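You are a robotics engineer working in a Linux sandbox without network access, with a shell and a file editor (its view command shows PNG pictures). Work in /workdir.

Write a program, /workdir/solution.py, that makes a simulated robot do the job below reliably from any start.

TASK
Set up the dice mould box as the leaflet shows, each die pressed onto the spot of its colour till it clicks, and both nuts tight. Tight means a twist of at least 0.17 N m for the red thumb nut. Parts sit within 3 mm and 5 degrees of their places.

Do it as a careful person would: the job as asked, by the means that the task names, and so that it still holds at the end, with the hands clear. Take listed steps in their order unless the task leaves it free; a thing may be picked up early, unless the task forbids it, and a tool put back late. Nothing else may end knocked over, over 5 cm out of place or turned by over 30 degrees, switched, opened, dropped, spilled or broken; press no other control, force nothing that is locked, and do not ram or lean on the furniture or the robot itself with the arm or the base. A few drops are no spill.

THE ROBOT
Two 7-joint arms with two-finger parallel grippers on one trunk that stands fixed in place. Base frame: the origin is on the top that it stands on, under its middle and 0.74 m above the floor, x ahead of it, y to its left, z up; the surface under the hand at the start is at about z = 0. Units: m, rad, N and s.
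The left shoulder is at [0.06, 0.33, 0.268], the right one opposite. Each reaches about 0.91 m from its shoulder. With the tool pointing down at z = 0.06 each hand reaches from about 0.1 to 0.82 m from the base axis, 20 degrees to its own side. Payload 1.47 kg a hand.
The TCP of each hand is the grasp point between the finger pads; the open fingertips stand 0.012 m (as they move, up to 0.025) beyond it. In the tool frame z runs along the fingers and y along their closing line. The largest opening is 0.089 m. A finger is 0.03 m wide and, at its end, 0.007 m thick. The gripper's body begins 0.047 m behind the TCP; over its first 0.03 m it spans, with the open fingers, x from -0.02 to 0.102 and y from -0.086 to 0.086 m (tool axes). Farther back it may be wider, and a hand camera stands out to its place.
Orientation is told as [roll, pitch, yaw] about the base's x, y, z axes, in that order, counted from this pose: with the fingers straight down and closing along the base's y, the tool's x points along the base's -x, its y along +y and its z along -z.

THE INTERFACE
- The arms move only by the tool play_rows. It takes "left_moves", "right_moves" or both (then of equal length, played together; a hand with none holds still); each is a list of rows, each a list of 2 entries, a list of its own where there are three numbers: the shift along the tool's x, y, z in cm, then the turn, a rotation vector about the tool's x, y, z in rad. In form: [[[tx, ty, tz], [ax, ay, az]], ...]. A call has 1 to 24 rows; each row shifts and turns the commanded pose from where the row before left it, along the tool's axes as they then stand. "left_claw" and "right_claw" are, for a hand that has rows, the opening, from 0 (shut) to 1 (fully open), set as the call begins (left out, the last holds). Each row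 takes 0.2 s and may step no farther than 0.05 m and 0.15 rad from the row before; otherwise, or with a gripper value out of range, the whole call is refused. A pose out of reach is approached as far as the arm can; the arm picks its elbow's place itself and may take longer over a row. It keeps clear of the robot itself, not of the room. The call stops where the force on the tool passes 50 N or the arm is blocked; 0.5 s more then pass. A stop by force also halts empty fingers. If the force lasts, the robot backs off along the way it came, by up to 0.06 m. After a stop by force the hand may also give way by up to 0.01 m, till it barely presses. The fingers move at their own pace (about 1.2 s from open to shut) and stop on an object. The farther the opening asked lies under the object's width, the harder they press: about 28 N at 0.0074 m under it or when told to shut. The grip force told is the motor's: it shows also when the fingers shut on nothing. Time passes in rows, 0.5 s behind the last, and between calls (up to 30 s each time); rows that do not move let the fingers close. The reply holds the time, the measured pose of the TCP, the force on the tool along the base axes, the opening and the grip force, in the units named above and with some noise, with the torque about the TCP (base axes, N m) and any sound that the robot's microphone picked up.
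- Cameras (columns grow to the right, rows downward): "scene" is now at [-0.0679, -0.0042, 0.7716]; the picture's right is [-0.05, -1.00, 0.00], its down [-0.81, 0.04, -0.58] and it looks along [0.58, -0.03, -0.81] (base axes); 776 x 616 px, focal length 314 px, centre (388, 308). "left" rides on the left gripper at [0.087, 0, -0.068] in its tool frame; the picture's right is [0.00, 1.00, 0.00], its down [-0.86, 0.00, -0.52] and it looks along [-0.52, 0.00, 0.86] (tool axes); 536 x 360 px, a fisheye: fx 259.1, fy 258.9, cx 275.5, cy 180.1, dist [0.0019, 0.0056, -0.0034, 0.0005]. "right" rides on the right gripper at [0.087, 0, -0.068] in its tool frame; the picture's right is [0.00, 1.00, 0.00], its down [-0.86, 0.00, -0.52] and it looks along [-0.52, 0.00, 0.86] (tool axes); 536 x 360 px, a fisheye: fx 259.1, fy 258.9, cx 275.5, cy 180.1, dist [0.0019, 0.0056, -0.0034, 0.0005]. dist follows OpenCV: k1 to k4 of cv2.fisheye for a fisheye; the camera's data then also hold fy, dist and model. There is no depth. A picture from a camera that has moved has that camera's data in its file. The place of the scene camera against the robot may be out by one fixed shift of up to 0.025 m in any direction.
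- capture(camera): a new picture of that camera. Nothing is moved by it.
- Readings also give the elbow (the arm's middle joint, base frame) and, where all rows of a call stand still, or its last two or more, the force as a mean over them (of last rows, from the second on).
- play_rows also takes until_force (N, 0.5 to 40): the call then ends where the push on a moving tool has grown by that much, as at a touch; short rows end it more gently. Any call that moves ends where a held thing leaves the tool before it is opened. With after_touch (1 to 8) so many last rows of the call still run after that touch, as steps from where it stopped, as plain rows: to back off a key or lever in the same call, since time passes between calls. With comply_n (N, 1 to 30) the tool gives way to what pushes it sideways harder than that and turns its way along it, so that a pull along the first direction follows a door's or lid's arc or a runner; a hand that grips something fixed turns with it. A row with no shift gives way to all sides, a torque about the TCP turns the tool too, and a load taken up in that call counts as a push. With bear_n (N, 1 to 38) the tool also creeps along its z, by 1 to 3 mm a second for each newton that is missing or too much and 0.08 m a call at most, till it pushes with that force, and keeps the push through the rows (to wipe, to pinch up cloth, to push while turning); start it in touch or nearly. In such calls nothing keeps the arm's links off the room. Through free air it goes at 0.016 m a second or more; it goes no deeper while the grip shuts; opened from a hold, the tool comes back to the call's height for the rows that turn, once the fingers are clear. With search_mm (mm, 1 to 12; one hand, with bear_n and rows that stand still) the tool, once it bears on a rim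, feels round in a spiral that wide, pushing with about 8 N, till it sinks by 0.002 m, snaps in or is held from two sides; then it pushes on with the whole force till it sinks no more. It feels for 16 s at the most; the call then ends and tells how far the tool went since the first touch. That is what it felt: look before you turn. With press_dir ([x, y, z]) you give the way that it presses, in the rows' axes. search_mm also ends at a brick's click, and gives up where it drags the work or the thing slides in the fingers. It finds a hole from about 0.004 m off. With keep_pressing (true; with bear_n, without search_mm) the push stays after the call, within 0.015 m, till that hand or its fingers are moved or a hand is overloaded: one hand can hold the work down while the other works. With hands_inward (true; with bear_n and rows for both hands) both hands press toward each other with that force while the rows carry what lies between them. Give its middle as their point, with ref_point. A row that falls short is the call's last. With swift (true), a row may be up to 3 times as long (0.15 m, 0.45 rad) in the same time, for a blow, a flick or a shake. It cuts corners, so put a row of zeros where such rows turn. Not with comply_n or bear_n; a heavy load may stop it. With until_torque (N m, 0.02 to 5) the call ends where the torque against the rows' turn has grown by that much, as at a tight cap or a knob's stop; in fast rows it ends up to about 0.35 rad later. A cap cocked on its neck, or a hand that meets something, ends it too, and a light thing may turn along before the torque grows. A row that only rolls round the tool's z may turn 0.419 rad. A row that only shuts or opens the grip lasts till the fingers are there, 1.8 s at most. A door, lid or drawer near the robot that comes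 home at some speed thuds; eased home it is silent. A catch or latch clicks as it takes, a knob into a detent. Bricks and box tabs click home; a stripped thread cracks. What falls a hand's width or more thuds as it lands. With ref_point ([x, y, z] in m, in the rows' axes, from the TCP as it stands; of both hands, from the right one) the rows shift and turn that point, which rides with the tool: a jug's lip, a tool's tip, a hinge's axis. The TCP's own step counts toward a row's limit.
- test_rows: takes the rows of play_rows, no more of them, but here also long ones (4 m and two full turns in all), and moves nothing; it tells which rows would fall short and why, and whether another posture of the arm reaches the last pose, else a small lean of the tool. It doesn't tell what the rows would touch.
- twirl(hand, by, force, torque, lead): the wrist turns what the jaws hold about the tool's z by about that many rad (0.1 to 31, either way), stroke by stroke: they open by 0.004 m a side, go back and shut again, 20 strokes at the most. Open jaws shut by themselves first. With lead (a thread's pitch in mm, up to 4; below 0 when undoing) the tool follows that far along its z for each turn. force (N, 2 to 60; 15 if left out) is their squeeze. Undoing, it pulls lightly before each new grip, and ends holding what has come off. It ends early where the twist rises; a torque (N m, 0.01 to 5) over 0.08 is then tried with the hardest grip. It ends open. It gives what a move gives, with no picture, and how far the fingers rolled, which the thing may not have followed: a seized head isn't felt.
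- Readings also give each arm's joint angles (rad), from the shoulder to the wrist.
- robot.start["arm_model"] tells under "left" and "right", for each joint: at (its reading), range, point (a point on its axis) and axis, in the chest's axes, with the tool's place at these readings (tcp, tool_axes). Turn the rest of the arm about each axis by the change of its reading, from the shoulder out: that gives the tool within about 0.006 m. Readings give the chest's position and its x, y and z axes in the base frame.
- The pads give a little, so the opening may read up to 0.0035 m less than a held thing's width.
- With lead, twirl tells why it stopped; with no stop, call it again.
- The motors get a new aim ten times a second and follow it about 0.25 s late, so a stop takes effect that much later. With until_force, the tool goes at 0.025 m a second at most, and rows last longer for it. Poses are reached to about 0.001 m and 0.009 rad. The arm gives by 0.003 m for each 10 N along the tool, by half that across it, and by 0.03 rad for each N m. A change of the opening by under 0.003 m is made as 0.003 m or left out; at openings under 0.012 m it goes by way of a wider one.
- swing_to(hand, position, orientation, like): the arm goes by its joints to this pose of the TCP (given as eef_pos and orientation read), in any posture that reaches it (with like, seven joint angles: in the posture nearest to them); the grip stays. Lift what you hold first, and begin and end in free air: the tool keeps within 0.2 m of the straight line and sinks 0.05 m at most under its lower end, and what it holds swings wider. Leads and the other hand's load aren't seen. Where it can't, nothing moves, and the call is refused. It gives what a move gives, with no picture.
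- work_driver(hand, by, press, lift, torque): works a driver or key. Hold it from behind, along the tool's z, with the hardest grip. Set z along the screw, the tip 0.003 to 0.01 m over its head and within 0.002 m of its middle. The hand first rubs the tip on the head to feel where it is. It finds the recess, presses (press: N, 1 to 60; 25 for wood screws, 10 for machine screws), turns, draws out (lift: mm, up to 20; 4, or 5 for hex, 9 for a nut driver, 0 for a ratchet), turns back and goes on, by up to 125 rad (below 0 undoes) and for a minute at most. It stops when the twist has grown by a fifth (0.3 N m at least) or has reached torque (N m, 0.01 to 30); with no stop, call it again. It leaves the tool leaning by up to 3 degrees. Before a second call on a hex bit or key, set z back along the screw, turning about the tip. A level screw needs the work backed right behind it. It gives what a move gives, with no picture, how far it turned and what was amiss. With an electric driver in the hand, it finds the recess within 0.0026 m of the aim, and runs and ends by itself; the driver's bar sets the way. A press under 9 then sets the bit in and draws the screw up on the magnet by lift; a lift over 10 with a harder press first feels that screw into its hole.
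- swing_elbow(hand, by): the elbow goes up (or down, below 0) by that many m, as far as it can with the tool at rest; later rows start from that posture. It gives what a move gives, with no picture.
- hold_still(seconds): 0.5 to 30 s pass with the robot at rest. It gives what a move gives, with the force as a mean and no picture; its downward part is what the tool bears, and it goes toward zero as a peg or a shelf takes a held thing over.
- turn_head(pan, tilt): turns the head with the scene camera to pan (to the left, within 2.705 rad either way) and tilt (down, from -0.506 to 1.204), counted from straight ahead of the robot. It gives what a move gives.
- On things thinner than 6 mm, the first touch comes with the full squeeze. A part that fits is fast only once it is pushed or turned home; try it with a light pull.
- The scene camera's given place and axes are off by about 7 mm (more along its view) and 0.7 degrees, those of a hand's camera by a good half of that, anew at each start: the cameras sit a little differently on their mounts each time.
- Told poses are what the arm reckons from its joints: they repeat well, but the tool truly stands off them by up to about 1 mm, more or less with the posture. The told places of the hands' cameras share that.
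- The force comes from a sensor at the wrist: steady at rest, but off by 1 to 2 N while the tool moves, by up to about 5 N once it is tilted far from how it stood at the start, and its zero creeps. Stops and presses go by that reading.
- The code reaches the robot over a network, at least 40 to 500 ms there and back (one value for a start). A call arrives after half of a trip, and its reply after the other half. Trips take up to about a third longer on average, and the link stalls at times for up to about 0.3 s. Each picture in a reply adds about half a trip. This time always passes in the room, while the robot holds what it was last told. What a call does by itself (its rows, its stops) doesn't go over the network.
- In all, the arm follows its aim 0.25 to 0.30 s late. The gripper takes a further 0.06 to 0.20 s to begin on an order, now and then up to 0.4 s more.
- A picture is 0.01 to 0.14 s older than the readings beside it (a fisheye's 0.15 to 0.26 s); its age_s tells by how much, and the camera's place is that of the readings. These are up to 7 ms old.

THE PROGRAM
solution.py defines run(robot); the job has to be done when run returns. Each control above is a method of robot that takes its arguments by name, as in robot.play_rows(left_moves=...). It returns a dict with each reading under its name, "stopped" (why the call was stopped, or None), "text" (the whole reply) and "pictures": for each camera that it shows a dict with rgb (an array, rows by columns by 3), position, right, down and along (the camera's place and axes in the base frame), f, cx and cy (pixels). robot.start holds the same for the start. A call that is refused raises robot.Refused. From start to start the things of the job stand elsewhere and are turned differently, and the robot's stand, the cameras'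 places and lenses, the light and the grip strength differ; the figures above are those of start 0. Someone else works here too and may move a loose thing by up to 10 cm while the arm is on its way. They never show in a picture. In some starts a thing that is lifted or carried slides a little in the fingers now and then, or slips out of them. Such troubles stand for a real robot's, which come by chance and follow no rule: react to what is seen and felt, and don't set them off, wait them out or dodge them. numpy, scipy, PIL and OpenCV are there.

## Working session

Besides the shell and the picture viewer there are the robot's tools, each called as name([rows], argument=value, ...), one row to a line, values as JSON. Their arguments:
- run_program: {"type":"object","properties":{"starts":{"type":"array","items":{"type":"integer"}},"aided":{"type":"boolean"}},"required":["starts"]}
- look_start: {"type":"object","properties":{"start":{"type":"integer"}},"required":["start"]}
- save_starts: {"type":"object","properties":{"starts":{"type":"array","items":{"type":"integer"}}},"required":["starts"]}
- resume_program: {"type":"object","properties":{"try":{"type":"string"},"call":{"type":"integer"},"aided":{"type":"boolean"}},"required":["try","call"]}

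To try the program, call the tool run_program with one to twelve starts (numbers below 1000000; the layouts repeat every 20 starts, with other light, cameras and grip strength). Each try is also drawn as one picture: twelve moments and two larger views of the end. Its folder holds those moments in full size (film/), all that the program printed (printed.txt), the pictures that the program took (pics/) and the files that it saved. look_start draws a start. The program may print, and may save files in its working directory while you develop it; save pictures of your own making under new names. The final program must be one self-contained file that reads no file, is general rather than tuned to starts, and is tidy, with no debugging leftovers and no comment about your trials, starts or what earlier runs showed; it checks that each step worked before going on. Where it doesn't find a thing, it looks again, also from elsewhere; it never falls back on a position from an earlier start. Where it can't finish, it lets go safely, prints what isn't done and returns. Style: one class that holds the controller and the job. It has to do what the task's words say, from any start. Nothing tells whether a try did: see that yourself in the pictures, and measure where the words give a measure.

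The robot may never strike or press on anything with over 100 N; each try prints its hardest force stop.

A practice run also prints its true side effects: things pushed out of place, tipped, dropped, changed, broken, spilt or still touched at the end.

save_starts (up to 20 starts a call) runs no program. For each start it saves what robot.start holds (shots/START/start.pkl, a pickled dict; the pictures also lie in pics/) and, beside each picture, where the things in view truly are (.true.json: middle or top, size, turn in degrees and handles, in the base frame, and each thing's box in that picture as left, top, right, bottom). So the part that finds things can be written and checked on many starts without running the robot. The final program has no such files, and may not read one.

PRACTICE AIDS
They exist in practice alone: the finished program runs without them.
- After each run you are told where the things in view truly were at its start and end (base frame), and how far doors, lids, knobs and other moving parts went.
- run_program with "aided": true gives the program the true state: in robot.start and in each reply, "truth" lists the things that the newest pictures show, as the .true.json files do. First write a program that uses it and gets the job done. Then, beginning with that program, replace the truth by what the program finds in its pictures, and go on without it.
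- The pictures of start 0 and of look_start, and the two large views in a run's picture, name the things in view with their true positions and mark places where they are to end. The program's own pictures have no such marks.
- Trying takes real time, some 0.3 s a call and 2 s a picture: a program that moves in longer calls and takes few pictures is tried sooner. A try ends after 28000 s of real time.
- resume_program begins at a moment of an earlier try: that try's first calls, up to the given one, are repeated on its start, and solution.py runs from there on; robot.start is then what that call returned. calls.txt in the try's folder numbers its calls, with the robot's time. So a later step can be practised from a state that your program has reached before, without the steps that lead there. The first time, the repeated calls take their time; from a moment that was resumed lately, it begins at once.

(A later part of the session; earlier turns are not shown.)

```bash
cd /workdir && cat dev/see.py
```

```text
    # ------------------------------------------------------------------ looking

    def look(self, hand):
        """A picture from a hand, balanced in colour, with the hand itself blanked out."""
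        arm = self.arms[hand]
        self.call("hold_still", seconds=0.5)
        data = self.robot.capture(camera=hand)["pictures"][hand]
        if arm.gain is None:
            rgb = data["rgb"].astype(np.float32) / 255
            hue, sat, val = np.moveaxis(cv2.cvtColor(rgb, cv2.COLOR_RGB2HSV), -1, 0)
            wood = rgb[(hue > 20) & (hue < 65) & (sat > 0.17) & (sat < 0.6) & (val > 0.3)]
            tint = np.median(wood / wood[:, 1:2], 0) if len(wood) > 3000 else WOOD
            arm.gain = np.float32(np.clip(WOOD / tint, 0.9, 1.1) / 255)
        rows, columns = np.indices(data["rgb"].shape[:2])
        clear = (np.hypot(columns - data["cx"], rows - data["cy"]) < 1.02 * data["f"]) & (rows < data["cy"] + 0.43 * data["f"])
        cam = self.mounted(Bag(
            hand=hand, rgb=np.ascontiguousarray(data["rgb"]), gain=arm.gain, masks={}, dist=np.array(data["dist"]),
            told=pose(data["position"], np.array([data["right"], data["down"], data["along"]]).T),
            lens=np.array([data["f"], data["fy"]]), centre=np.array([data["cx"], data["cy"]]),
            tool=self.tool(hand), opening=self.width(hand), frame=np.pad(clear[4:-4, 4:-4], 4)))
        return self.without_fingers(cam)

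    def mounted(self, cam, eye=None):
        """The picture with its camera's mount corrected by a shift, a turn and a zoom."""
        eye = self.arms[cam.hand].eye if eye is None else eye
        return Bag(**{**vars(cam), "pose": cam.told @ pose(eye[:3], turn(eye[3:6])), "focal": cam.lens * (1 + eye[6]), "levels": {}})

    def without_fingers(self, cam):
        corners = np.vstack([box(*finger) for finger in gripper_boxes(cam.opening)[:4]])
        cam.clear = cam.frame.astype(np.float32)
        margin = 1 if self.arms[cam.hand].eye.any() else 22
        return hiding(cam, [(Bag(cloud=corners, patches=np.arange(32).reshape(4, 8)), cam.tool)], margin)

    def look_from(self, hand, view, opening=0.0):
        self.travel(hand, view, opening)
        return self.look(hand)

    def find_leaflet(self, cams):
        """The leaflet is a leaning white sheet with teal pictures, with bare table before it."""
        sheet, pictures, beside = (carry(SHEET, grid(up, across, (0,))) * MM for up, across in (
            ((15, 60, 130, 200, 270), np.linspace(-195, 195, 9)), ((25, 40, 55), np.linspace(-170, 170, 18)), ((15, 60), (-228, 228))))
        before = grid((10,), np.linspace(-190, 190, 12), (0,)) * MM
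        probes = [("white", 0.5, sheet), ("table", -1, sheet), ("teal", 1.5, pictures), ("table", 1, before), ("table", 0.4, beside)]
        found = find_pattern(lambda colour, z: evidence(cams, colour, z), probes, np.radians(np.arange(0, 360, 3)))[0]
        if found.score > 1.2:
            self.leaflet = fit(cams, [LEAFLET], found.pose, (6, 6, 0, 0, 0, 0.03), reaches=(12, 9, 6, 3)).pose

    def find_base(self, cams):
        """The base is told by its pattern of colours, of the spots or of the dice on them, on a white plate."""
        probes = [(seat.kind, 1 / 7, seat.pose[:3, 3] + ring(6 * MM, 0 if seat.filled is None else 26 * MM, 3))
                  for seat in self.seats if seat.kind in SPOTS]
        probes.append(("white", 0.3, grid((-110, 110), (-55, -25, 25, 55), (BASE_TOP,)) * MM))
        found = find_pattern(lambda colour, z: evidence(cams, colour, z), probes, np.radians(np.arange(0, 360, 4)))[0]
        self.base = found.pose if found.score > 0.6 else self.base

    def find_table(self, cams):
        """Maps how far the table reaches and how much bare room there is at each place on it."""
        cams = [hiding(cam, [(LEAFLET, self.leaflet)] * (self.leaflet is not None)) for cam in cams]
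        bare = np.min([evidence(cams, "table", z) for z in (0.0, 0.012)], 0) > 0.7
        self.free_table = cv2.distanceTransform(np.pad(bare[1:-1, 1:-1], 1).astype(np.uint8), cv2.DIST_L2, 5) * CELL
        places = np.argwhere(self.free_table > 0.015)[:, ::-1]
        self.table = cv2.dilate(paint(np.zeros(bare.shape, np.float32), places, [slice(None)] * (len(places) > 0)), np.ones((9, 9)))
        for x, y, _ in [MAST] + [arm.points[0] for arm in self.arms.values()]:
            self.table *= np.hypot(MAP_X[:, None] - x, MAP_Y - y) > 0.075

    def find_rack(self, cams):
        """The rack is a white slab with the walls that are still needed in its slots."""
        cams = [hiding(cam, [(PLATE, self.base)] + [(LEAFLET, self.leaflet)] * (self.leaflet is not None)) for cam in cams]
        probes = [("white", 1, grid(np.linspace(-127, 127, 7), (-38, 0, 38), (14,)) * MM),
                  ("white", -0.4, grid(np.linspace(-120, 120, 7), (-54, 54), (14,)) * MM),
                  ("white", -0.2, grid((-143, 143), (-30, 0, 30), (14,)) * MM),
                  ("glass", -0.5, grid((28, 37), (-28, 28), (24, 42)) * MM)]
        for kind, slots in SLOTS.items():
            along = grid(np.linspace(-0.9, 0.9, 9) * PARTS[kind].shape.points[:, 0].max(), (0,), (24 * MM, 42 * MM))
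            probes.append(("glass", 0.5 if self.needed(kind) else -0.3, np.vstack([carry(slot, along) for slot in slots])))
        found = find_pattern(lambda colour, z: evidence(cams, colour, z) * self.table, probes, np.radians(np.arange(0, 360, 2)))[0]
        if found.score > 0.6:
            near = self.closest(cams, carry(found.pose, RACK.points))
            self.rack = fit(near, [RACK], found.pose, (4, 4, 0, 0, 0, 0.03), reaches=(9, 6, 3, 2)).pose

    def views_of(self, hand, point, wanted):
        """Reachable, clear camera poses at a point, for each wanted (yaw, height, offset, tilt)."""
        toward = (point - self.arms[hand].points[0]) * [1, 1, 0]
        points = self.obstacles()
        for yaw, height, offset, tilt in wanted:
            view = tool_down(point + UP * height, heading(toward) + np.pi + yaw) @ pose([*offset, 0], turn([*tilt, 0]))
            for short, higher in sorted(itertools.product(np.arange(0, 0.13, 0.02), np.arange(0, 0.1, 0.03)), key=sum):
                at = pose(UP * higher - unit(toward) * short) @ view
                if self.posture(hand, at) is not None and self.clearance(at, 0.03, points) > 0.02:
                    yield at
                    break

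    def calibrate(self, hand, far):
        """Finds the camera's true mount, and the base, from near views of the spots and some far ones."""
        wanted = [(0, 0.2, (0, 0), (0, 0)), (-0.8, 0.15, (-0.03, 0.03), (0.25, 0)), (-1.7, 0.13, (-0.02, -0.02), (0, 0)),
                  (0, 0.12, (-0.03, 0), (0, 0.25)), (0.8, 0.15, (-0.03, -0.03), (-0.25, 0)), (1.7, 0.13, (-0.02, 0.02), (0, 0))]
        near = [self.look_from(hand, view, 0.06) for view in self.views_of(hand, self.base[:3, 3], wanted)]
        spots, cams, views = list(SPOT_SHAPES.values()), [], []
        for cam in near + [cam for cam in far if cam.hand == hand]:
            shift = np.median([slide(cam, spot, self.base, 30)[1] for spot in spots], 0)
            found = fit([cam], spots, pose(shift) @ self.base, (8, 8, 8, 0.02, 0.02, 0.08), reaches=(9, 6, 4, 3, 2))
            if found.score > 0.5 and found.seen > 0.4:
                cams.append(cam)
                views.append(Bag(**{key: np.vstack([getattr(p, key) for p in found.pairs]) for key in ("place", "normal", "edge")}))
        if len(cams) < 4:
            raise RuntimeError("the spots of the base cannot be seen well")

        def base(x):
            return self.base @ flat_pose(x[7], x[8], x[9], x[10])

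        def residual(x):
            sways = [pose(s[:3]) @ turned_about(cam.tool[:3, 3], turn(s[3:])) for cam, s in zip(cams, x[11:].reshape(-1, 6))]
            return np.concatenate([misfit(self.mounted(cam, x[:7]), s @ base(x), v) for cam, v, s in zip(cams, views, sways)])

        spread = np.r_[[0.01] * 3, [0.02] * 3, 0.005, 0.03, 0.03, 0.1, 0.4 * MM, ([0.4 * MM] * 3 + [0.002] * 3) * len(cams)]
        x = np.zeros(len(spread))
        for scale in (20, 5, 1.5, 0.8):
            x = settle(residual, x, spread, scale)
        self.arms[hand].eye = x[:7]
        self.base = base(x * (np.arange(len(x)) != 10))
        return near

    def probes_of(self, rest):
        """Points in and round a resting part, to look for it in the maps."""
        skin = carry(rest.pose, rest.look.points)
        levels = np.arange(0.006, 0.07, 0.006)
        levels = levels[(levels > skin[:, 2].min()) & (levels < skin[:, 2].max())]
        levels = levels if len(levels) else [skin[:, 2].mean()]
        points = grid(*[np.arange(-n, n + 1) * 2 * MM for n in (abs(skin[:, :2]).max(0) / 2 / MM).astype(int) + 7], levels)
        local = np.c_[carry(inv(rest.pose), points) / MM, np.ones(len(points))]
        depth = np.min([(local @ faces.T).max(1) for faces in rest.look.faces], 0)
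        inside, outside = points[depth < max(depth.min() + 0.1, -1.5)], points[(depth > 6) & (depth < 11)]
        choose = np.random.default_rng(0).permutation
        ends = outside[abs(outside[:, 1]) <= abs(inside[:, 1]).max()]
        return [(rest.look.colour, weight, choose(some)[:40]) for weight, some in ((1, inside), (-0.6, outside), (-0.4, ends))]

    def fit_resting(self, cams, kind, rests, near, yaws, reach, count):
        """The best fit of a part that rests near a place; so many ways of lying are tried with either end ahead."""
        tries = []
        for rest, yaw in itertools.product(rests, yaws):
            spot = near @ flat_pose(0, 0, yaw)
            slid = [slide(cam, rest.look, spot @ rest.pose, reach) for cam in cams]
            tries.append(Bag(score=sum(score for score, _ in slid), rest=rest, yaw=yaw,
                             spot=pose(np.median([shift for _, shift in slid], 0)) @ spot))
        tries.sort(key=lambda t: -t.score)
        fits = []
        for sign in (1, -1):
            for t in [t for t in tries if sign * np.cos(t.yaw - tries[0].yaw) > 0][:count]:
                axes = pose(carry(t.spot @ t.rest.pose, PARTS[kind].middle), t.spot[:3, :3])
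                found = fit(cams, [t.rest.look], t.spot @ t.rest.pose, t.rest.spread, axes, (5, 3, 2, 2))
                fits.append(Bag(kind=kind, pose=found.pose, score=found.score, rests=rests, views=[]))
        return max(fits, key=lambda f: f.score)

    @staticmethod
    def closest(cams, points, count=3):
        """The pictures that show some points best."""
        def worth(cam):
            return sample(cam.clear, project(cam, points)).mean() ** 2 / norm(points.mean(0) - cam.pose[:3, 3])
        return sorted(cams, key=worth, reverse=True)[:count]

    def needed(self, kind):
        return sum(seat.kind == kind and seat.filled is None for seat in self.seats)

    def candidates(self, kind, rests, level):
        """Places where a part may rest in a certain way. Upright walls stand in the rack; all else is clear of it."""
        if kind in SLOTS and rests is PARTS[kind].rests[0]:
            return [Bag(score=0.6, pose=self.rack @ slot) for slot in SLOTS[kind] if self.rack is not None]
        slabs = [(inv(at), shape.points[:, :2].max(0) - 6 * MM) for shape, at in ((PLATE, self.base), (RACK, self.rack)) if at is not None]
        peaks = find_pattern(level, self.probes_of(rests[0]), rests[0].yaws, self.needed(kind) + 2)
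        return [peak for peak in peaks if peak.score > 0.15 and all(
            (abs(carry(into @ peak.pose @ rests[0].pose, PARTS[kind].shape.cloud)[:, :2]) < half).all(1).mean() < 0.15 for into, half in slabs)]

    def take_stock(self, cams):
        """Finds the loose parts in some pictures."""
        fixed = [(LEAFLET, self.leaflet)] * (self.leaflet is not None)
        fixed += self.seated() + [(shape, self.base) for shape in SPOT_SHAPES.values()]
        views, self.loose = [hiding(cam, fixed, 3) for cam in cams], []
        for kind, part in PARTS.items():
            maps, found, mine = {}, [], []

            def level(colour, z):
                return maps[z] if z in maps else maps.setdefault(z, evidence(views, colour, z) * self.table)

            for rests in part.rests if self.needed(kind) else ():
                for peak in self.candidates(kind, rests, level):
                    near = self.closest(views, carry(peak.pose @ rests[0].pose, rests[0].look.points))
                    thing = self.fit_resting(near, kind, rests, peak.pose, (0, np.pi)[:1 + (len(rests) > 1)], 2, 3)
                    found.append(Bag(**vars(thing), peak=peak.score))
            for thing in sorted(found, key=lambda t: -t.score - 0.5 * t.peak):
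                cloud = carry(thing.pose, part.shape.cloud)
                bounds = np.c_[part.shape.points.min(0), part.shape.points.max(0)].reshape(1, 6)
                wanted = len(mine) < self.needed(kind) + (thing.score > 0.4 and kind not in SLOTS)
                if wanted and all(box_gap(bounds, carry(inv(t.pose), cloud)) > 0 for t in mine):
                    mine.append(thing)
            self.loose += mine
            views = [hiding(cam, [(part.shape, t.pose) for t in mine if t.score > 0.3], 1) for cam in views]

    def tour(self, stations):
        """Pictures of the table from both hands."""
        cams = []
        for hand in HANDS:
            self.park(OTHER[hand])
            for view in (self.station(hand, *station) for station in stations):
                if self.posture(hand, view) is not None:
                    cams.append(self.look_from(hand, view))
            self.park(hand)
        return cams

    def fit_base(self, cams, spread):
        """The base's pose by what shows of it; None if it is not seen where it was thought to be."""
        frame = next(seat for seat in self.seats if seat.kind == "frame")
        covers = self.seated(frame) + [(PARTS[arm.load.kind].shape, self.tool(hand) @ arm.load.hold)
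                                       for hand, arm in self.arms.items() if arm.load]
        if frame.filled is None:
            marks, at = [PLATE, *SPOT_SHAPES.values()], np.eye(4)
        else:
            marks, at, covers = [PARTS["frame"].shape], frame.filled, [c for c in covers if c[0].colour == "red"]
        found = fit([hiding(cam, covers) for cam in cams], marks, self.base @ at, spread, reaches=(9, 6, 3, 2))
        if found.visible < 20:
            return self.base
        return found.pose @ inv(at) if found.agree > 0.33 * found.visible else None

    def refit_base(self, cams, spread=2.0):
        found = self.fit_base(cams, (spread, spread, 0, 0, 0, spread / 100))
        self.base = self.base if found is None else found
        return found is not None

    def frame_is_on(self, cams):
        """Whether the frame lies level on the posts; in that place it can only do so with the rods in its holes."""
        seat = next(seat for seat in self.seats if seat.kind == "frame")
        found = fit(cams, [PARTS["frame"].shape], self.base @ seat.pose, (4, 4, 2, 0.03, 0.03, 0.04), reaches=(12, 9, 6, 3, 2))
        return found.score > 0.3 and (abs(found.x) < (8 * MM, 8 * MM, 3 * MM, 0.04, 0.04, 0.08)).all()

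    def check_posts(self, cams):
        """Frees the seats of posts whose tops no longer show there."""
        for seat in self.seats:
            if seat.kind == "post" and seat.filled is not None and self.needed("frame"):
                top = carry(self.base @ seat.pose, grid((-4, 0, 4), (-4, 0, 4), (54,)) * MM)
                views = [(cam, project(cam, top)) for cam in self.closest(cams, top, 7)]
                dark = [sample(colour_mask(cam, "dark") + colour_mask(cam, "teal") * (not self.needed("short wall")), at).mean()
                        for cam, at in views if sample(cam.clear, at).min() > 0.99]
                if sum(share < 0.5 for share in dark) > 1:
                    seat.filled = None

    def fit_anyhow(self, cams, kind, place):
        """The best fit of a part in any pose near a place; lying on the table or on the base comes first."""
        part = PARTS[kind]
        resting_poses = [self.fit_resting(cams, kind, rests, flat_pose(*place[:2], 0, floor * MM), rests[0].yaws[::2], 14, 2).pose
                         for rests in part.rests for floor in (0, BASE_TOP)]
        fits = []
        for guesses, shift, tilt, worth in ((resting_poses, 1.5, 0.08, 1.15), (guess_anyhow(cams, part.shape, place), 3, 0.2, 1)):
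            for guess in guesses:
                found = fit(cams, [part.shape], guess, (3, 3, shift, tilt, tilt, 0.2), pose(carry(guess, part.middle)), (6, 4, 3, 2))
                fits.append(Bag(**vars(found), worth=worth * found.agree * found.score))
        return max(fits, key=lambda found: found.worth)

    def hunt(self, kind, cams):
        """Looks closely for a part that lies askew or on top of something; tells whether it found one."""
        part = PARTS[kind]
        shape, blur = part.shape, min(norm(part.shape.points - part.middle).max() / 3, 0.015) / CELL
        views = [self.alone(hiding(cam, [(LEAFLET, self.leaflet)] * (self.leaflet is not None)), kind) for cam in cams]
        levels = np.arange(0.006, 0.08, 0.012)
        maps = np.array([cv2.GaussianBlur(evidence(views, shape.colour, z), (0, 0), blur) for z in levels])
        maps *= self.table
        for _ in range(3):
            k, i, j = np.unravel_index(maps.argmax(), maps.shape)
            place = np.array([MAP_X[i], MAP_Y[j], levels[k]])
            if maps[k, i, j] < 0.1:
                break
            maps[:, max(i - 8, 0):i + 9, max(j - 8, 0):j + 9] = 0
            hand = min(HANDS, key=lambda hand: abs(norm(place[:2] - self.arms[hand].points[0, :2]) - 0.4))
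            wanted = [(yaw, 0.14, (0.02, side), (0, 0)) for yaw, side in ((0, 0), (-1.7, 0.03), (1.7, -0.03))]
            near = [self.look_from(hand, view, 0.06) for view in self.views_of(hand, place, wanted)]
            self.park(hand)
            near = [self.unsure_behind(cam, kind) for cam in near + self.closest(cams, place[None], 4 - len(near))]
            found = self.fit_anyhow(near, kind, place)
            if found.score > 0.3:
                self.loose.append(Bag(kind=kind, pose=found.pose, score=found.score, rests=None, views=near))
                return True
        return False

    def survey(self, kind, cams=None, wary=False):
        """Finds the base and the loose parts afresh. Parts of a kind that do not show are hunted and looked
        for from elsewhere; wary: what seems to lie flat on the table is not trusted either."""
        cams = cams or self.tour(STATIONS)
        for stations in (MORE_STATIONS, None):
            self.find_leaflet(cams)
            if not self.refit_base(self.closest(cams, carry(self.base, PLATE.points)), 4):
                self.find_base(cams)
                self.refit_base(self.closest(cams, carry(self.base, PLATE.points)), 6)
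            seat = self.next_seat()
            if seat and seat.kind == "frame" and self.frame_is_on(self.closest(cams, carry(self.base, PLATE.points))):
                seat.filled, kind = seat.pose, "nut"
            self.check_posts(cams)
            self.find_table(cams)
            self.find_rack(cams)
            self.take_stock(cams)
            kind = "post" if self.needed("post") and "wall" in kind else kind
            ranked = sorted(self.things(kind), key=lambda thing: thing.score)
            self.loose = [thing for thing in self.loose if thing.kind != kind] + ranked[wary:]
            if len(self.things(kind)) >= self.needed(kind) or self.hunt(kind, cams):
                break
            self.loose += ranked[:wary]
            if stations is None or self.things(kind):
                break
            cams = cams + self.tour(stations)

    def things(self, kind):
        return [thing for thing in self.loose if thing.kind == kind and thing.score > 0.2]

    def alone(self, cam, kind, but=None):
        """The picture without the things that might be taken for a part of a kind; red may then be pale with sheen."""
        colour = PARTS[kind].shape.colour
        known = [(PARTS[t.kind].shape, t.pose) for t in self.loose if t is not but and t.score > 0.2]
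        known += self.seated(but) + [(spot, self.base) for spot in SPOT_SHAPES.values()]
        cam = hiding(cam, [(shape, at) for shape, at in known if shape.colour in (colour, *ALIKE.get(colour, ()))])
        cam.masks = {**cam.masks, "red": colour_mask(cam, "pale red") > 0}
        return cam

    def unsure_behind(self, cam, kind, thing=None):
        """The picture without all known things, but for where the colour of a part shows before them."""
        others = [(PARTS[t.kind].shape, t.pose) for t in self.loose if t is not thing and t.score > 0.2] + self.seated()
        cam = self.alone(cam, kind, thing)
        return Bag(**{**vars(cam), "clear": np.maximum(hiding(cam, others, 1).clear, cam.clear * colour_mask(cam, PARTS[kind].shape.colour))})

    def inspect(self, hand, thing):
        """Finds a loose part's pose anew from close by."""
        part = PARTS[thing.kind]
        cams, middle = thing.views + [self.alone(self.look(hand), thing.kind, thing)], carry(thing.pose, part.middle)
        if thing.rests:
            found = Bag(score=-1)
            for rests in sorted(part.rests, key=lambda rests: rests is not thing.rests):
                if found.score < 0.65:
                    tried = self.fit_resting(cams, thing.kind, rests, pose(middle * [1, 1, 0]), rests[0].yaws, 12, 4 + len(rests))
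                    found = tried if tried.score > found.score + 0.08 else found
            thing.rests = found.rests
            if cams[1:] and found.score < 0.6:
                leaning = fit(cams, [thing.rests[0].look], found.pose, (3, 3, 1, 0.1, 0.1, 0.1), pose(middle), (6, 4, 3, 2))
                found = leaning if leaning.score > found.score + 0.08 else found
        else:
            found = fit(cams, [part.shape], thing.pose, (2, 2, 2, 0.1, 0.1, 0.1), pose(middle))
        thing.pose, thing.score = found.pose, found.score
        if thing.score < (0.35 if thing.rests else 0.25):
            raise RuntimeError(f"the {thing.kind} part is not where it was")

    def side_view(self, hand):
        """A picture of a hand's load over the base, taken from the side by the other hand, in a list; or none."""
        other, load, tool = OTHER[hand], self.arms[hand].load, self.tool(hand)
        middle, points = carry(tool @ load.hold, PARTS[load.kind].middle), self.obstacles()
        best = Bag(cost=9)
        for bearing, distance, yaw in itertools.product(np.arange(24) * np.pi / 12, (0.24, 0.3, 0.38), (-0.9, -0.45, 0, 0.45, 0.9)):
            ray = turn(UP * bearing) @ [0.82, 0, 0.57]
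            rot = turn(UP * bearing) @ turn(LEFT * 0.45) @ turn(UP * (np.pi + yaw)) @ DOWN
            view = pose(middle + distance * ray - rot @ CAMERA, rot)
            facing = -ray @ tool[:3, 0] if load.kind == "nut" else abs(ray @ tool[:3, 1])
            cost = 8 * (0.82 - facing) + 8 * distance + 0.7 * abs(yaw)
            if cost < best.cost and self.posture(other, view) is not None:
                gap = self.arm_gap(other, self.posture(other, view))
                cost += self.strain(other, view, 0.06, points, 25 * MM) + 100 * max(0.2 - gap, 0)
                best = Bag(cost=cost, view=view) if cost < best.cost and gap > 0.16 else best
        if best.cost == 9:
            return []
        cam = self.look_from(other, best.view, 0.06)
        self.park(other)
        corners = np.vstack([box(*piece) for piece in gripper_boxes(self.width(hand))[:-1]])
        cam = hiding(cam, [(Bag(cloud=corners, patches=np.arange(len(corners)).reshape(-1, 8)), tool)])
        seen = self.fit_base([cam], (1.5, 1.5, 1.5, 0.003, 0.003, 0.003))
        return [cam if seen is None else Bag(**{**vars(cam), "pose": self.base @ inv(seen) @ cam.pose})]

    def refit_load(self, hand, cams):
        """Finds how a part sits in the fingers; tells whether that is sure. One picture cannot show how a small part slid."""
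        load, tool = self.arms[hand].load, self.tool(hand)
        if self.width(hand) < 0.6 * load.width:
            self.arms[hand].load = None
            raise RuntimeError(f"the {load.kind} part has slipped out")
        across, tilt, pitch = (0.7, 0.04, 0.04) if load.kind in SPOTS else (0.2, 0.004, 0.01)
        cams, axes = [self.alone(cam, load.kind) for cam in cams], tool @ pose(UP * 0.017)

        def fitted(x, z, pitch, reaches, drop=0.0):
            return fit(cams, [PARTS[load.kind].shape], raised(tool @ load.hold, -drop), (x, across, z, tilt, pitch, tilt), axes, reaches)

        depth_shows = cams[1:] or load.kind == "frame"
        found = fitted(1.5, 1.5 if depth_shows else 0.1, pitch, (6, 3, 2))
        if not depth_shows and (found.score < 0.3 or abs(found.x[0]) > 2.2 * MM):
            return False
        if depth_shows:
            slid = max((fitted(4, 5, 0.2, (12, 8, 5, 3, 2), drop) for drop in (0, 8 * MM)), key=lambda slid: slid.score)
            found = slid if slid.score > max(found.score + 0.08, 0.33) else found
        if found.score > 0.25:
            load.hold = inv(tool) @ found.pose
        return found.score > 0.25

    def die_is_on(self, hand, seat):
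        """Whether a die that was let go is seen standing on the middle of its spot."""
        rests, spot = PARTS[seat.kind].rests[1], self.base @ seat.pose
        found = self.fit_resting([self.alone(self.look(hand), seat.kind)], seat.kind, rests, spot, rests[0].yaws, 3, 4)
        return found.score > 0.45 and apart(found.pose, spot)[0] < 4 * MM
```

```bash
cd /workdir && cat dev/ctl.py; sed -n 243,256p dev/job.py
```

```text
class MouldBoxJob:
    """The controller and the job. A step that goes wrong raises RuntimeError and is tried again."""

    def __init__(self, robot):
        self.robot, self.now = robot, robot.start
        self.arms = {hand: self.describe_arm(hand) for hand in HANDS}
        self.steps = [[Bag(kind=kind, pose=flat_pose(x * MM, y * MM, np.radians(yaw), z * MM),
                           filled=None, tried=False, doubtful=False) for kind, x, y, z, yaw in step] for step in STEPS]
        self.seats = [seat for step in self.steps for seat in step]
        self.base = self.leaflet = self.rack = self.table = self.free_table = None
        self.loose, self.misses, self.postures = [], [], {}
        self.clicks, self.failures, self.tight = 0, 0, False

    def describe_arm(self, hand):
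        model = {k: np.array(v, float) for k, v in self.now["arm_model"][hand].items()}
        chest = pose(self.now["chest position"], np.array(self.now["chest axes"]).T)
        return Bag(zero=model["at"], limits=model["range"], points=carry(chest, model["point"]),
                   axes=model["axis"] @ chest[:3, :3].T, tool=chest @ pose(model["tcp"], model["tool_axes"].T),
                   aim=self.tool(hand), opening=FULL_OPEN, load=None, retreat=None, eye=np.zeros(7), gain=None)

    # ------------------------------------------------------------------ readings

    def tool(self, hand):
        rot = Rotation.from_euler("xyz", self.now[hand + "_orientation"]).as_matrix() @ DOWN
        return pose(self.now[hand + "_eef_pos"], rot)

    def joints(self, hand):
        return np.array(self.now[hand + "_joint angles"])

    def width(self, hand):
        return self.now[hand + "_grip_width"]

    def force(self, hand):
        return np.array(self.now.get(hand + "_mean force", self.now[hand + "_wrist_force"]))

    # ------------------------------------------------------------------ kinematics

    def forward(self, hand, q):
        """Tool pose at these joint angles, with each joint's point and axis."""
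        arm = self.arms[hand]
        rot, shift, points, axes = np.eye(3), np.zeros(3), [], []
        for point, axis, angle in zip(arm.points, arm.axes, q - arm.zero):
            points.append(rot @ point + shift)
            axes.append(rot @ axis)
            rot = rot @ turn(axis * angle)
            shift = points[-1] - rot @ point
        return pose(shift, rot) @ arm.tool, np.array(points), np.array(axes)

    def posture(self, hand, target):
        """Joint angles, elbow up, that reach a tool pose with the arm clear of the leaflet; else None."""
        q = self.solved(hand, target)[0]
        return q if q is not None and self.leaflet_gap(hand, target) > 0.06 else None

    def leaflet_gap(self, hand, target):
        """How far the middle line of an arm that reaches a tool pose stays from the leaflet."""
        if self.leaflet is None:
            return np.inf
        limb = carry(inv(self.leaflet), self.solved(hand, target)[1]) / MM
        return (np.c_[limb, np.ones(len(limb))] @ STAND.faces[0].T).max(1).min() * MM

    def solved(self, hand, target):
        key = hand, (np.round(target, 4) + 0.0).tobytes()
        if key not in self.postures:
            self.postures[key] = self.solve(hand, target)
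        return self.postures[key]

    def solve(self, hand, target):
        """Joint angles for a tool pose, with room to spare at each joint, and points along the arm."""
        arm = self.arms[hand]
        wrist = target[:3, 3] - WRIST * target[:3, 2] - arm.points[0]
        if not 0.1 < norm(wrist) < 0.73 or abs(wrist[1] + arm.points[0, 1]) > max(ELBOW_ROOM, abs(target[1, 3]) + 0.02):
            return None, None
        q = np.array([heading(wrist) * np.sign(arm.axes[0, 2]), 0.2, 0, 1.7, 0, 1.3, 0])
        tool, _, axes = self.forward(hand, q)
        twist = tool[:3, :3].T @ target[:3, :3]
        q[6] = np.arctan2(twist[1, 0] - twist[0, 1], twist[0, 0] + twist[1, 1]) * np.sign(axes[6] @ tool[:3, 2])
        free = [0, 1, 3, 4, 5, 6]
        for _ in range(25):
            tool, points, axes = self.forward(hand, q)
            error = np.r_[target[:3, 3] - tool[:3, 3], 0.3 * cv2.Rodrigues(target[:3, :3] @ tool[:3, :3].T)[0][:, 0]]
            if norm(error) < 3e-4:
                q[6] = wrap(q[6])
                inside = (q > arm.limits[:, 0] + 0.12).all() and (q < arm.limits[:, 1] - 0.12).all()
                forearm, other = np.linspace(points[3], points[5], 8), self.arms[OTHER[hand]].points[0]
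                clear = all(norm((limb - foot)[..., :2]).min() > room for limb, foot, room in (
                    (forearm, other, 0.2), (wrist + arm.points[0], other, 0.175), (forearm, MAST, 0.11), (forearm[:1], MAST, 0.15)))
                limb = np.vstack([np.linspace(points[1], points[3], 8)[3:], forearm])
                return q if inside and clear and q[3] > 0.5 and q[5] > 0.15 else None, limb
            jac = np.c_[np.cross(axes, tool[:3, 3] - points), 0.3 * axes][free].T
            step = jac.T @ np.linalg.solve(jac @ jac.T + 1e-4 * np.eye(6), error)
            q[free] += step / max(1, abs(step).max() / 0.5)
        return None, None

    # ------------------------------------------------------------------ clearance

    def seated(self, but=None):
        """The parts on the base, as (shape, pose) pairs."""
        return [(PARTS[seat.kind].shape, self.base @ seat.filled) for seat in self.seats
                if seat.filled is not None and seat is not but]

    def obstacles(self, but=None):
        """Points on all that a hand must not touch, but for one loose part or seat."""
        things = [(PARTS[thing.kind].shape, thing.pose) for thing in self.loose if thing is not but]
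        if self.base is not None:
            things += [(PLATE, self.base), (RODS, self.base)] + self.seated(but)
        if self.leaflet is not None:
            things.append((STAND, self.leaflet))
        if self.rack is not None:
            things.append((RACK, self.rack))
        columns = [(arm.points[0] * [1, 1, 0], 0.07, 0.34) for arm in self.arms.values()] + [(MAST, 0.06, 0.7)]
        return np.vstack([carry(at, shape.cloud) for shape, at in things]
                         + [foot + ring(radius, z) for foot, radius, top in columns for z in np.arange(0, top, 0.02)])

    @staticmethod
    def hand_cloud(opening):
        return np.vstack([grid(*[np.linspace(a, b, int((b - a) / (0.005 if k < 6 else 0.016)) + 2) for a, b in limits.reshape(3, 2)])
                          for k, limits in enumerate(gripper_boxes(opening))])

    @staticmethod
    def clearance(tool, opening, points, load=None):
        """Room between a hand, with what it carries, and some points or the table."""
        boxes = gripper_boxes(opening)
        if load is not None:
            held = carry(load.hold, PARTS[load.kind].shape.points)
            boxes = np.vstack([boxes, np.c_[held.min(0), held.max(0)].ravel()])
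        lowest = tool[2, 3] + np.minimum(boxes[4:, 0::2] * tool[2, :3], boxes[4:, 1::2] * tool[2, :3]).sum(1).min()
        return min(box_gap(boxes, carry(inv(tool), points)), lowest)

    def strain(self, hand, tool, opening, points, room=5 * MM, load=None):
        """How awkward it is for a hand to come to a pose along its fingers; infinite if it cannot."""
        q = self.posture(hand, tool)
        if q is None or self.posture(hand, backed(tool, 0.06)) is None:
            return np.inf
        gap = min(self.clearance(tool, opening, points, load), self.clearance(backed(tool, 0.06), opening, points) - 3 * MM)
        return (0.2 * abs(q[6]) + 3 * max(abs(q[6]) - 2.4, 0) + 4 * max(0.8 - q[3], 0) + 3 * max(0.55 - q[5], 0)
                + 30 * max(0.18 - backed(tool, WRIST)[2, 3], 0) + 40 * max(0.12 - self.leaflet_gap(hand, tool), 0)
                + 1.5 * max(1 - gap / room, 0) + 2 * max(-gap / MM, 0))

    # ------------------------------------------------------------------ motion

    def call(self, control, **arguments):
        """Works one of the robot's controls and takes its readings; gives the reason if it stopped early."""
        try:
            self.now = getattr(self.robot, control)(**arguments)
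        except self.robot.Refused as refusal:
            raise RuntimeError(f"{control} was refused: {refusal}") from None
        self.clicks += any(sound in str(self.now.get("heard")) for sound in ("snap", "click"))
        stop = self.now["stopped"] or ""
        for hand, arm in self.arms.items():
            if "left the tool" in stop and hand + " hand" in stop:
                arm.load = None
        return stop

    def rows(self, hand, poses):
        """The rows that lead a hand through some poses, as an argument for the robot."""
        steps = [inv(a) @ b for a, b in zip([self.arms[hand].aim] + poses, poses)]
        return {hand + "_moves": [[(step[:3, 3] * 100).tolist(), turn_vec(step[:3, :3]).tolist()] for step in steps]}

    def verdict(self, hand, poses):
        """What the robot says of some poses for an arm as it stands now."""
        try:
            return self.robot.test_rows(**self.rows(hand, poses[::-(len(poses) // 24 + 1)][::-1]))["text"]
        except self.robot.Refused:
            return "fall short"

    def in_reach(self, hand, poses):
        return "fall short" not in self.verdict(hand, poses)

    def barred(self, hand, tool):
        """Whether no posture reaches a pose, even with the other arm out of the way."""
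        self.park(OTHER[hand])
        return "no clear posture" in self.verdict(hand, [tool])

    def play(self, hand, poses, opening=None, expect="as was asked", **options):
        """Plays one row for each pose; tells whether they ended early, for a reason with the words expected."""
        arm = self.arms[hand]
        if opening is not None:
            arm.opening = opening
            options[hand + "_claw"] = float(np.clip(opening / FULL_OPEN, 0, 1))
        while poses:
            trail = [arm.aim] + poses[:24]
            stop = self.call("play_rows", **self.rows(hand, poses[:24]), **options)
            shift, angle = apart(self.tool(hand), trail[-1])
            astray = (shift > 2.5 * MM or angle > 0.03) and norm(self.force(hand)) < 3
            arm.aim = self.tool(hand) if stop or astray else trail[-1]
            if not stop and astray and shift > 0.02:
                stop = "the arm was blocked short of its way"
            if stop and ("left the tool" in stop or expect not in stop):
                if "blocked" in stop:
                    arm.retreat = trail[max(np.argmin([sum(apart(at, arm.aim)) for at in trail]) - 3, 0)]
                raise RuntimeError(stop)
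            if stop:
                return True
            poses = (self.line(arm.aim, poses[24]) if astray and poses[24:] else poses[24:25]) + poses[25:]
        return False

    @staticmethod
    def line(start, end, step=0.035):
        """Poses along the straight way, eased at both ends."""
        rot, shift = turn_vec(start[:3, :3].T @ end[:3, :3]), end[:3, 3] - start[:3, 3]
        count = int(np.ceil(1.25 * max(norm(shift) / step, norm(rot) / 0.13, 1e-3)))
        return [pose(start[:3, 3] + s * shift, start[:3, :3] @ turn(s * rot)) for s in eased(count)]

    def move(self, hand, target, step=0.035, **options):
        return self.play(hand, self.line(self.arms[hand].aim, target, step), **options)

    def lift(self, hand, by, step=0.035, **options):
        return self.move(hand, raised(self.arms[hand].aim, by), step, **options)

    def grip(self, hand, opening):
        self.play(hand, [self.arms[hand].aim], opening)

    def trim(self, hand, target):
        """Nudges the aim till the measured pose is at the target."""
        for within in (0.4 * MM, 0.6 * MM, 0.9 * MM):
            tool, aim = self.tool(hand), self.arms[hand].aim
            off, rot = target[:3, 3] - tool[:3, 3], turn_vec(target[:3, :3] @ tool[:3, :3].T)
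            if norm(off * [1, 1, 0.4]) < within and norm(rot) < 0.01:
                break
            self.move(hand, pose(aim[:3, 3] + 0.6 * off, turn(0.6 * rot) @ aim[:3, :3]))

    def swing(self, hand, target):
        """Goes by the joints to a pose in free air, into the usual posture."""
        orientation = Rotation.from_matrix(target[:3, :3] @ DOWN).as_euler("xyz")
        stop = self.call("swing_to", hand=hand, position=target[:3, 3].tolist(),
                         orientation=orientation.tolist(), like=self.posture(hand, target).tolist())
        self.arms[hand].aim = self.tool(hand) if stop else target
        if stop:
            raise RuntimeError(stop)

    def sweep(self, hand, start, end, q0, q1, bulge, step):
        """Poses along a bowed line, turned the way that the joints go from q0 to q1."""
        ends = [turn_vec(self.forward(hand, q)[0][:3, :3].T @ at[:3, :3]) for q, at in ((q0, start), (q1, end))]

        def at(s):
            rot = self.forward(hand, q0 + s * (q1 - q0))[0][:3, :3] @ turn((1 - s) * ends[0] + s * ends[1])
            return pose(start[:3, 3] + s * (end[:3, 3] - start[:3, 3]) + 4 * s * (1 - s) * bulge, rot)

        probe = [at(s) for s in np.linspace(0, 1, 9)]
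        rate = 8 * np.max([apart(a, b) for a, b in zip(probe, probe[1:])], 0)
        return [at(s) for s in eased(int(np.ceil(1.25 * max(rate[0] / step, rate[1] / 0.14, 1e-3))))]

    def limb(self, hand, q):
        """Points along an arm, from the elbow to the TCP."""
        tool, points, _ = self.forward(hand, q)
        return np.vstack([np.linspace(points[3], points[5], 9), np.linspace(points[5], tool[:3, 3], 6)])

    def arm_gap(self, hand, q):
        """How far an arm at these joint angles is from the other one."""
        return norm(self.limb(hand, q)[:, None] - self.limb(OTHER[hand], self.joints(OTHER[hand]))).min()

    def face(self, hand, target):
        """Swings a parked arm round towards a low pose, since rows alone would let its elbow sag aside."""
        arm = self.arms[hand]
        outward = SIDE[hand] * np.degrees(heading(backed(target, WRIST)[:3, 3] - arm.points[0]))
        if apart(arm.aim, self.station(hand, *PARK))[0] < 0.01 and target[2, 3] < 0.22 and outward < 15:
            arc = [self.station(hand, PARK[0], bearing, 0.36) for bearing in np.linspace(PARK[1], max(outward, -60), 5)]
            if all(q is not None and self.arm_gap(hand, q) > 0.22 for q in (self.posture(hand, at) for at in arc)):
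                self.swing(hand, arc[-1])

    def routes(self, hand, target, opening):
        """Ways to a pose, the lowest and straightest first, each with the room that it leaves."""
        arm, other = self.arms[hand], OTHER[hand]
        start, q0, q1 = arm.aim, self.posture(hand, arm.aim), self.posture(hand, target)
        cramped = q0 is None or abs(q0[6] - self.joints(hand)[6]) > 2.5
        q0 = self.joints(hand) if cramped else q0
        points = np.vstack([self.obstacles(), carry(self.tool(other), self.hand_cloud(self.width(other)))])
        least = min(3 * MM, self.clearance(raised(start, 0.1), opening, points, arm.load)) - MM
        across = unit(np.cross(UP, target[:3, 3] - start[:3, 3]))
        heights, bulges = (0.07, 0.1, 0.12, 0.14, 0.17, 0.2, 0.25, 0.33, 0.38), (0, 0.06, -0.06, 0.13, -0.13, 0.22, -0.22)
        slants = (0, 1)[:1 + (max(start[2, 2], target[2, 2]) > -0.98)]
        for height, bulge, slant in sorted(itertools.product(heights, bulges, slants), key=lambda w: w[0] + 0.6 * abs(w[1]) + 0.12 * w[2]):
            a, b = ((backed if slant else raised)(at, max(height - at[2, 3], 0)) for at in (start, target))
            path = self.sweep(hand, a, b, q0, q1, bulge * across, 0.04 if arm.load else 0.047)
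            gap = min(self.clearance(at, opening, points, arm.load) for at in [a] + path)
            easy = (self.posture(hand, at) is not None for at in path[1:-1:2])
            if gap > least and all(itertools.dropwhile(lambda fine: cramped and not fine, easy)):
                yield Bag(gap=gap, poses=self.line(start, a) * int(start[2, 3] < height) + path + self.line(b, target) * int(target[2, 3] < height))

    def travel(self, hand, target, opening=None):
        """Goes to a pose by the lowest way that clears everything and that the arm can follow."""
        if self.posture(hand, target) is None:
            raise RuntimeError("a pose is out of reach")
        if np.dot(apart(self.arms[hand].aim, target), (1, 0.1)) < 4 * MM:
            return self.move(hand, target, opening=opening)
        self.face(hand, target)
        tight, doubtful = [], []
        for route in self.routes(hand, target, max(self.width(hand), opening or 0)):
            if route.gap < (18 if self.arms[hand].load else 14) * MM:
                tight.append(route)
            elif len(doubtful) < 20 and self.in_reach(hand, route.poses):
                return self.play(hand, route.poses, opening)
            else:
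                doubtful.append(route)
        tight.sort(key=lambda route: -route.gap)
        if not tight + doubtful:
            raise RuntimeError("no clear way to go")
        self.play(hand, next((route for route in tight[:20] if self.in_reach(hand, route.poses)), (doubtful + tight)[0]).poses, opening)

    def station(self, hand, radius, outward, z, tilt=0.0):
        """A tool pose by its distance and bearing from the shoulder; tilt leans the camera's view outward."""
        shoulder = flat_pose(*self.arms[hand].points[0, :2], SIDE[hand] * np.radians(outward))
        return shoulder @ pose([radius, 0, z], turn(-LEFT * np.radians(tilt))) @ tool_down([0, 0, 0], np.pi)

    def park(self, hand):
        """Takes a hand out of the other's way and sets its elbow right."""
        target = self.station(hand, *PARK)
        if apart(self.arms[hand].aim, target)[0] > 0.01:
            self.travel(hand, target)
        if abs(self.joints(hand) - self.posture(hand, target)).max() > 0.45:
            self.swing(hand, target)

    def press(self, hand, most):
        """Pushes straight down, step by step, till a click or the most force; the arm's give is allowed for."""
        arm, clicks, zero, start = self.arms[hand], self.clicks, self.force(hand), self.tool(hand)
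        tool, points, axes = self.forward(hand, self.joints(hand))
        jac = np.c_[np.cross(axes, tool[:3, 3] - points), axes]
        give = JOINT_GIVE * jac[:, 2] @ jac + np.r_[TOOL_GIVE * UP, 0, 0, 0]
        for _ in range(10):
            push = self.force(hand) - zero
            if self.clicks > clicks or push[2] > most - 2 or self.tool(hand)[2, 3] < start[2, 3] - 6 * MM:
                break
            step = -min(7, most - push[2]) * give + np.r_[1.5 * TOOL_GIVE * push[:2], 0, 0, 0, 0]
            if self.play(hand, [pose(arm.aim[:3, 3] + step[:3], turn(step[3:]) @ arm.aim[:3, :3])] * 2, expect="blocked"):
                break
        self.move(hand, pose(self.tool(hand)[:3, 3], start[:3, :3]), 6 * MM)
```

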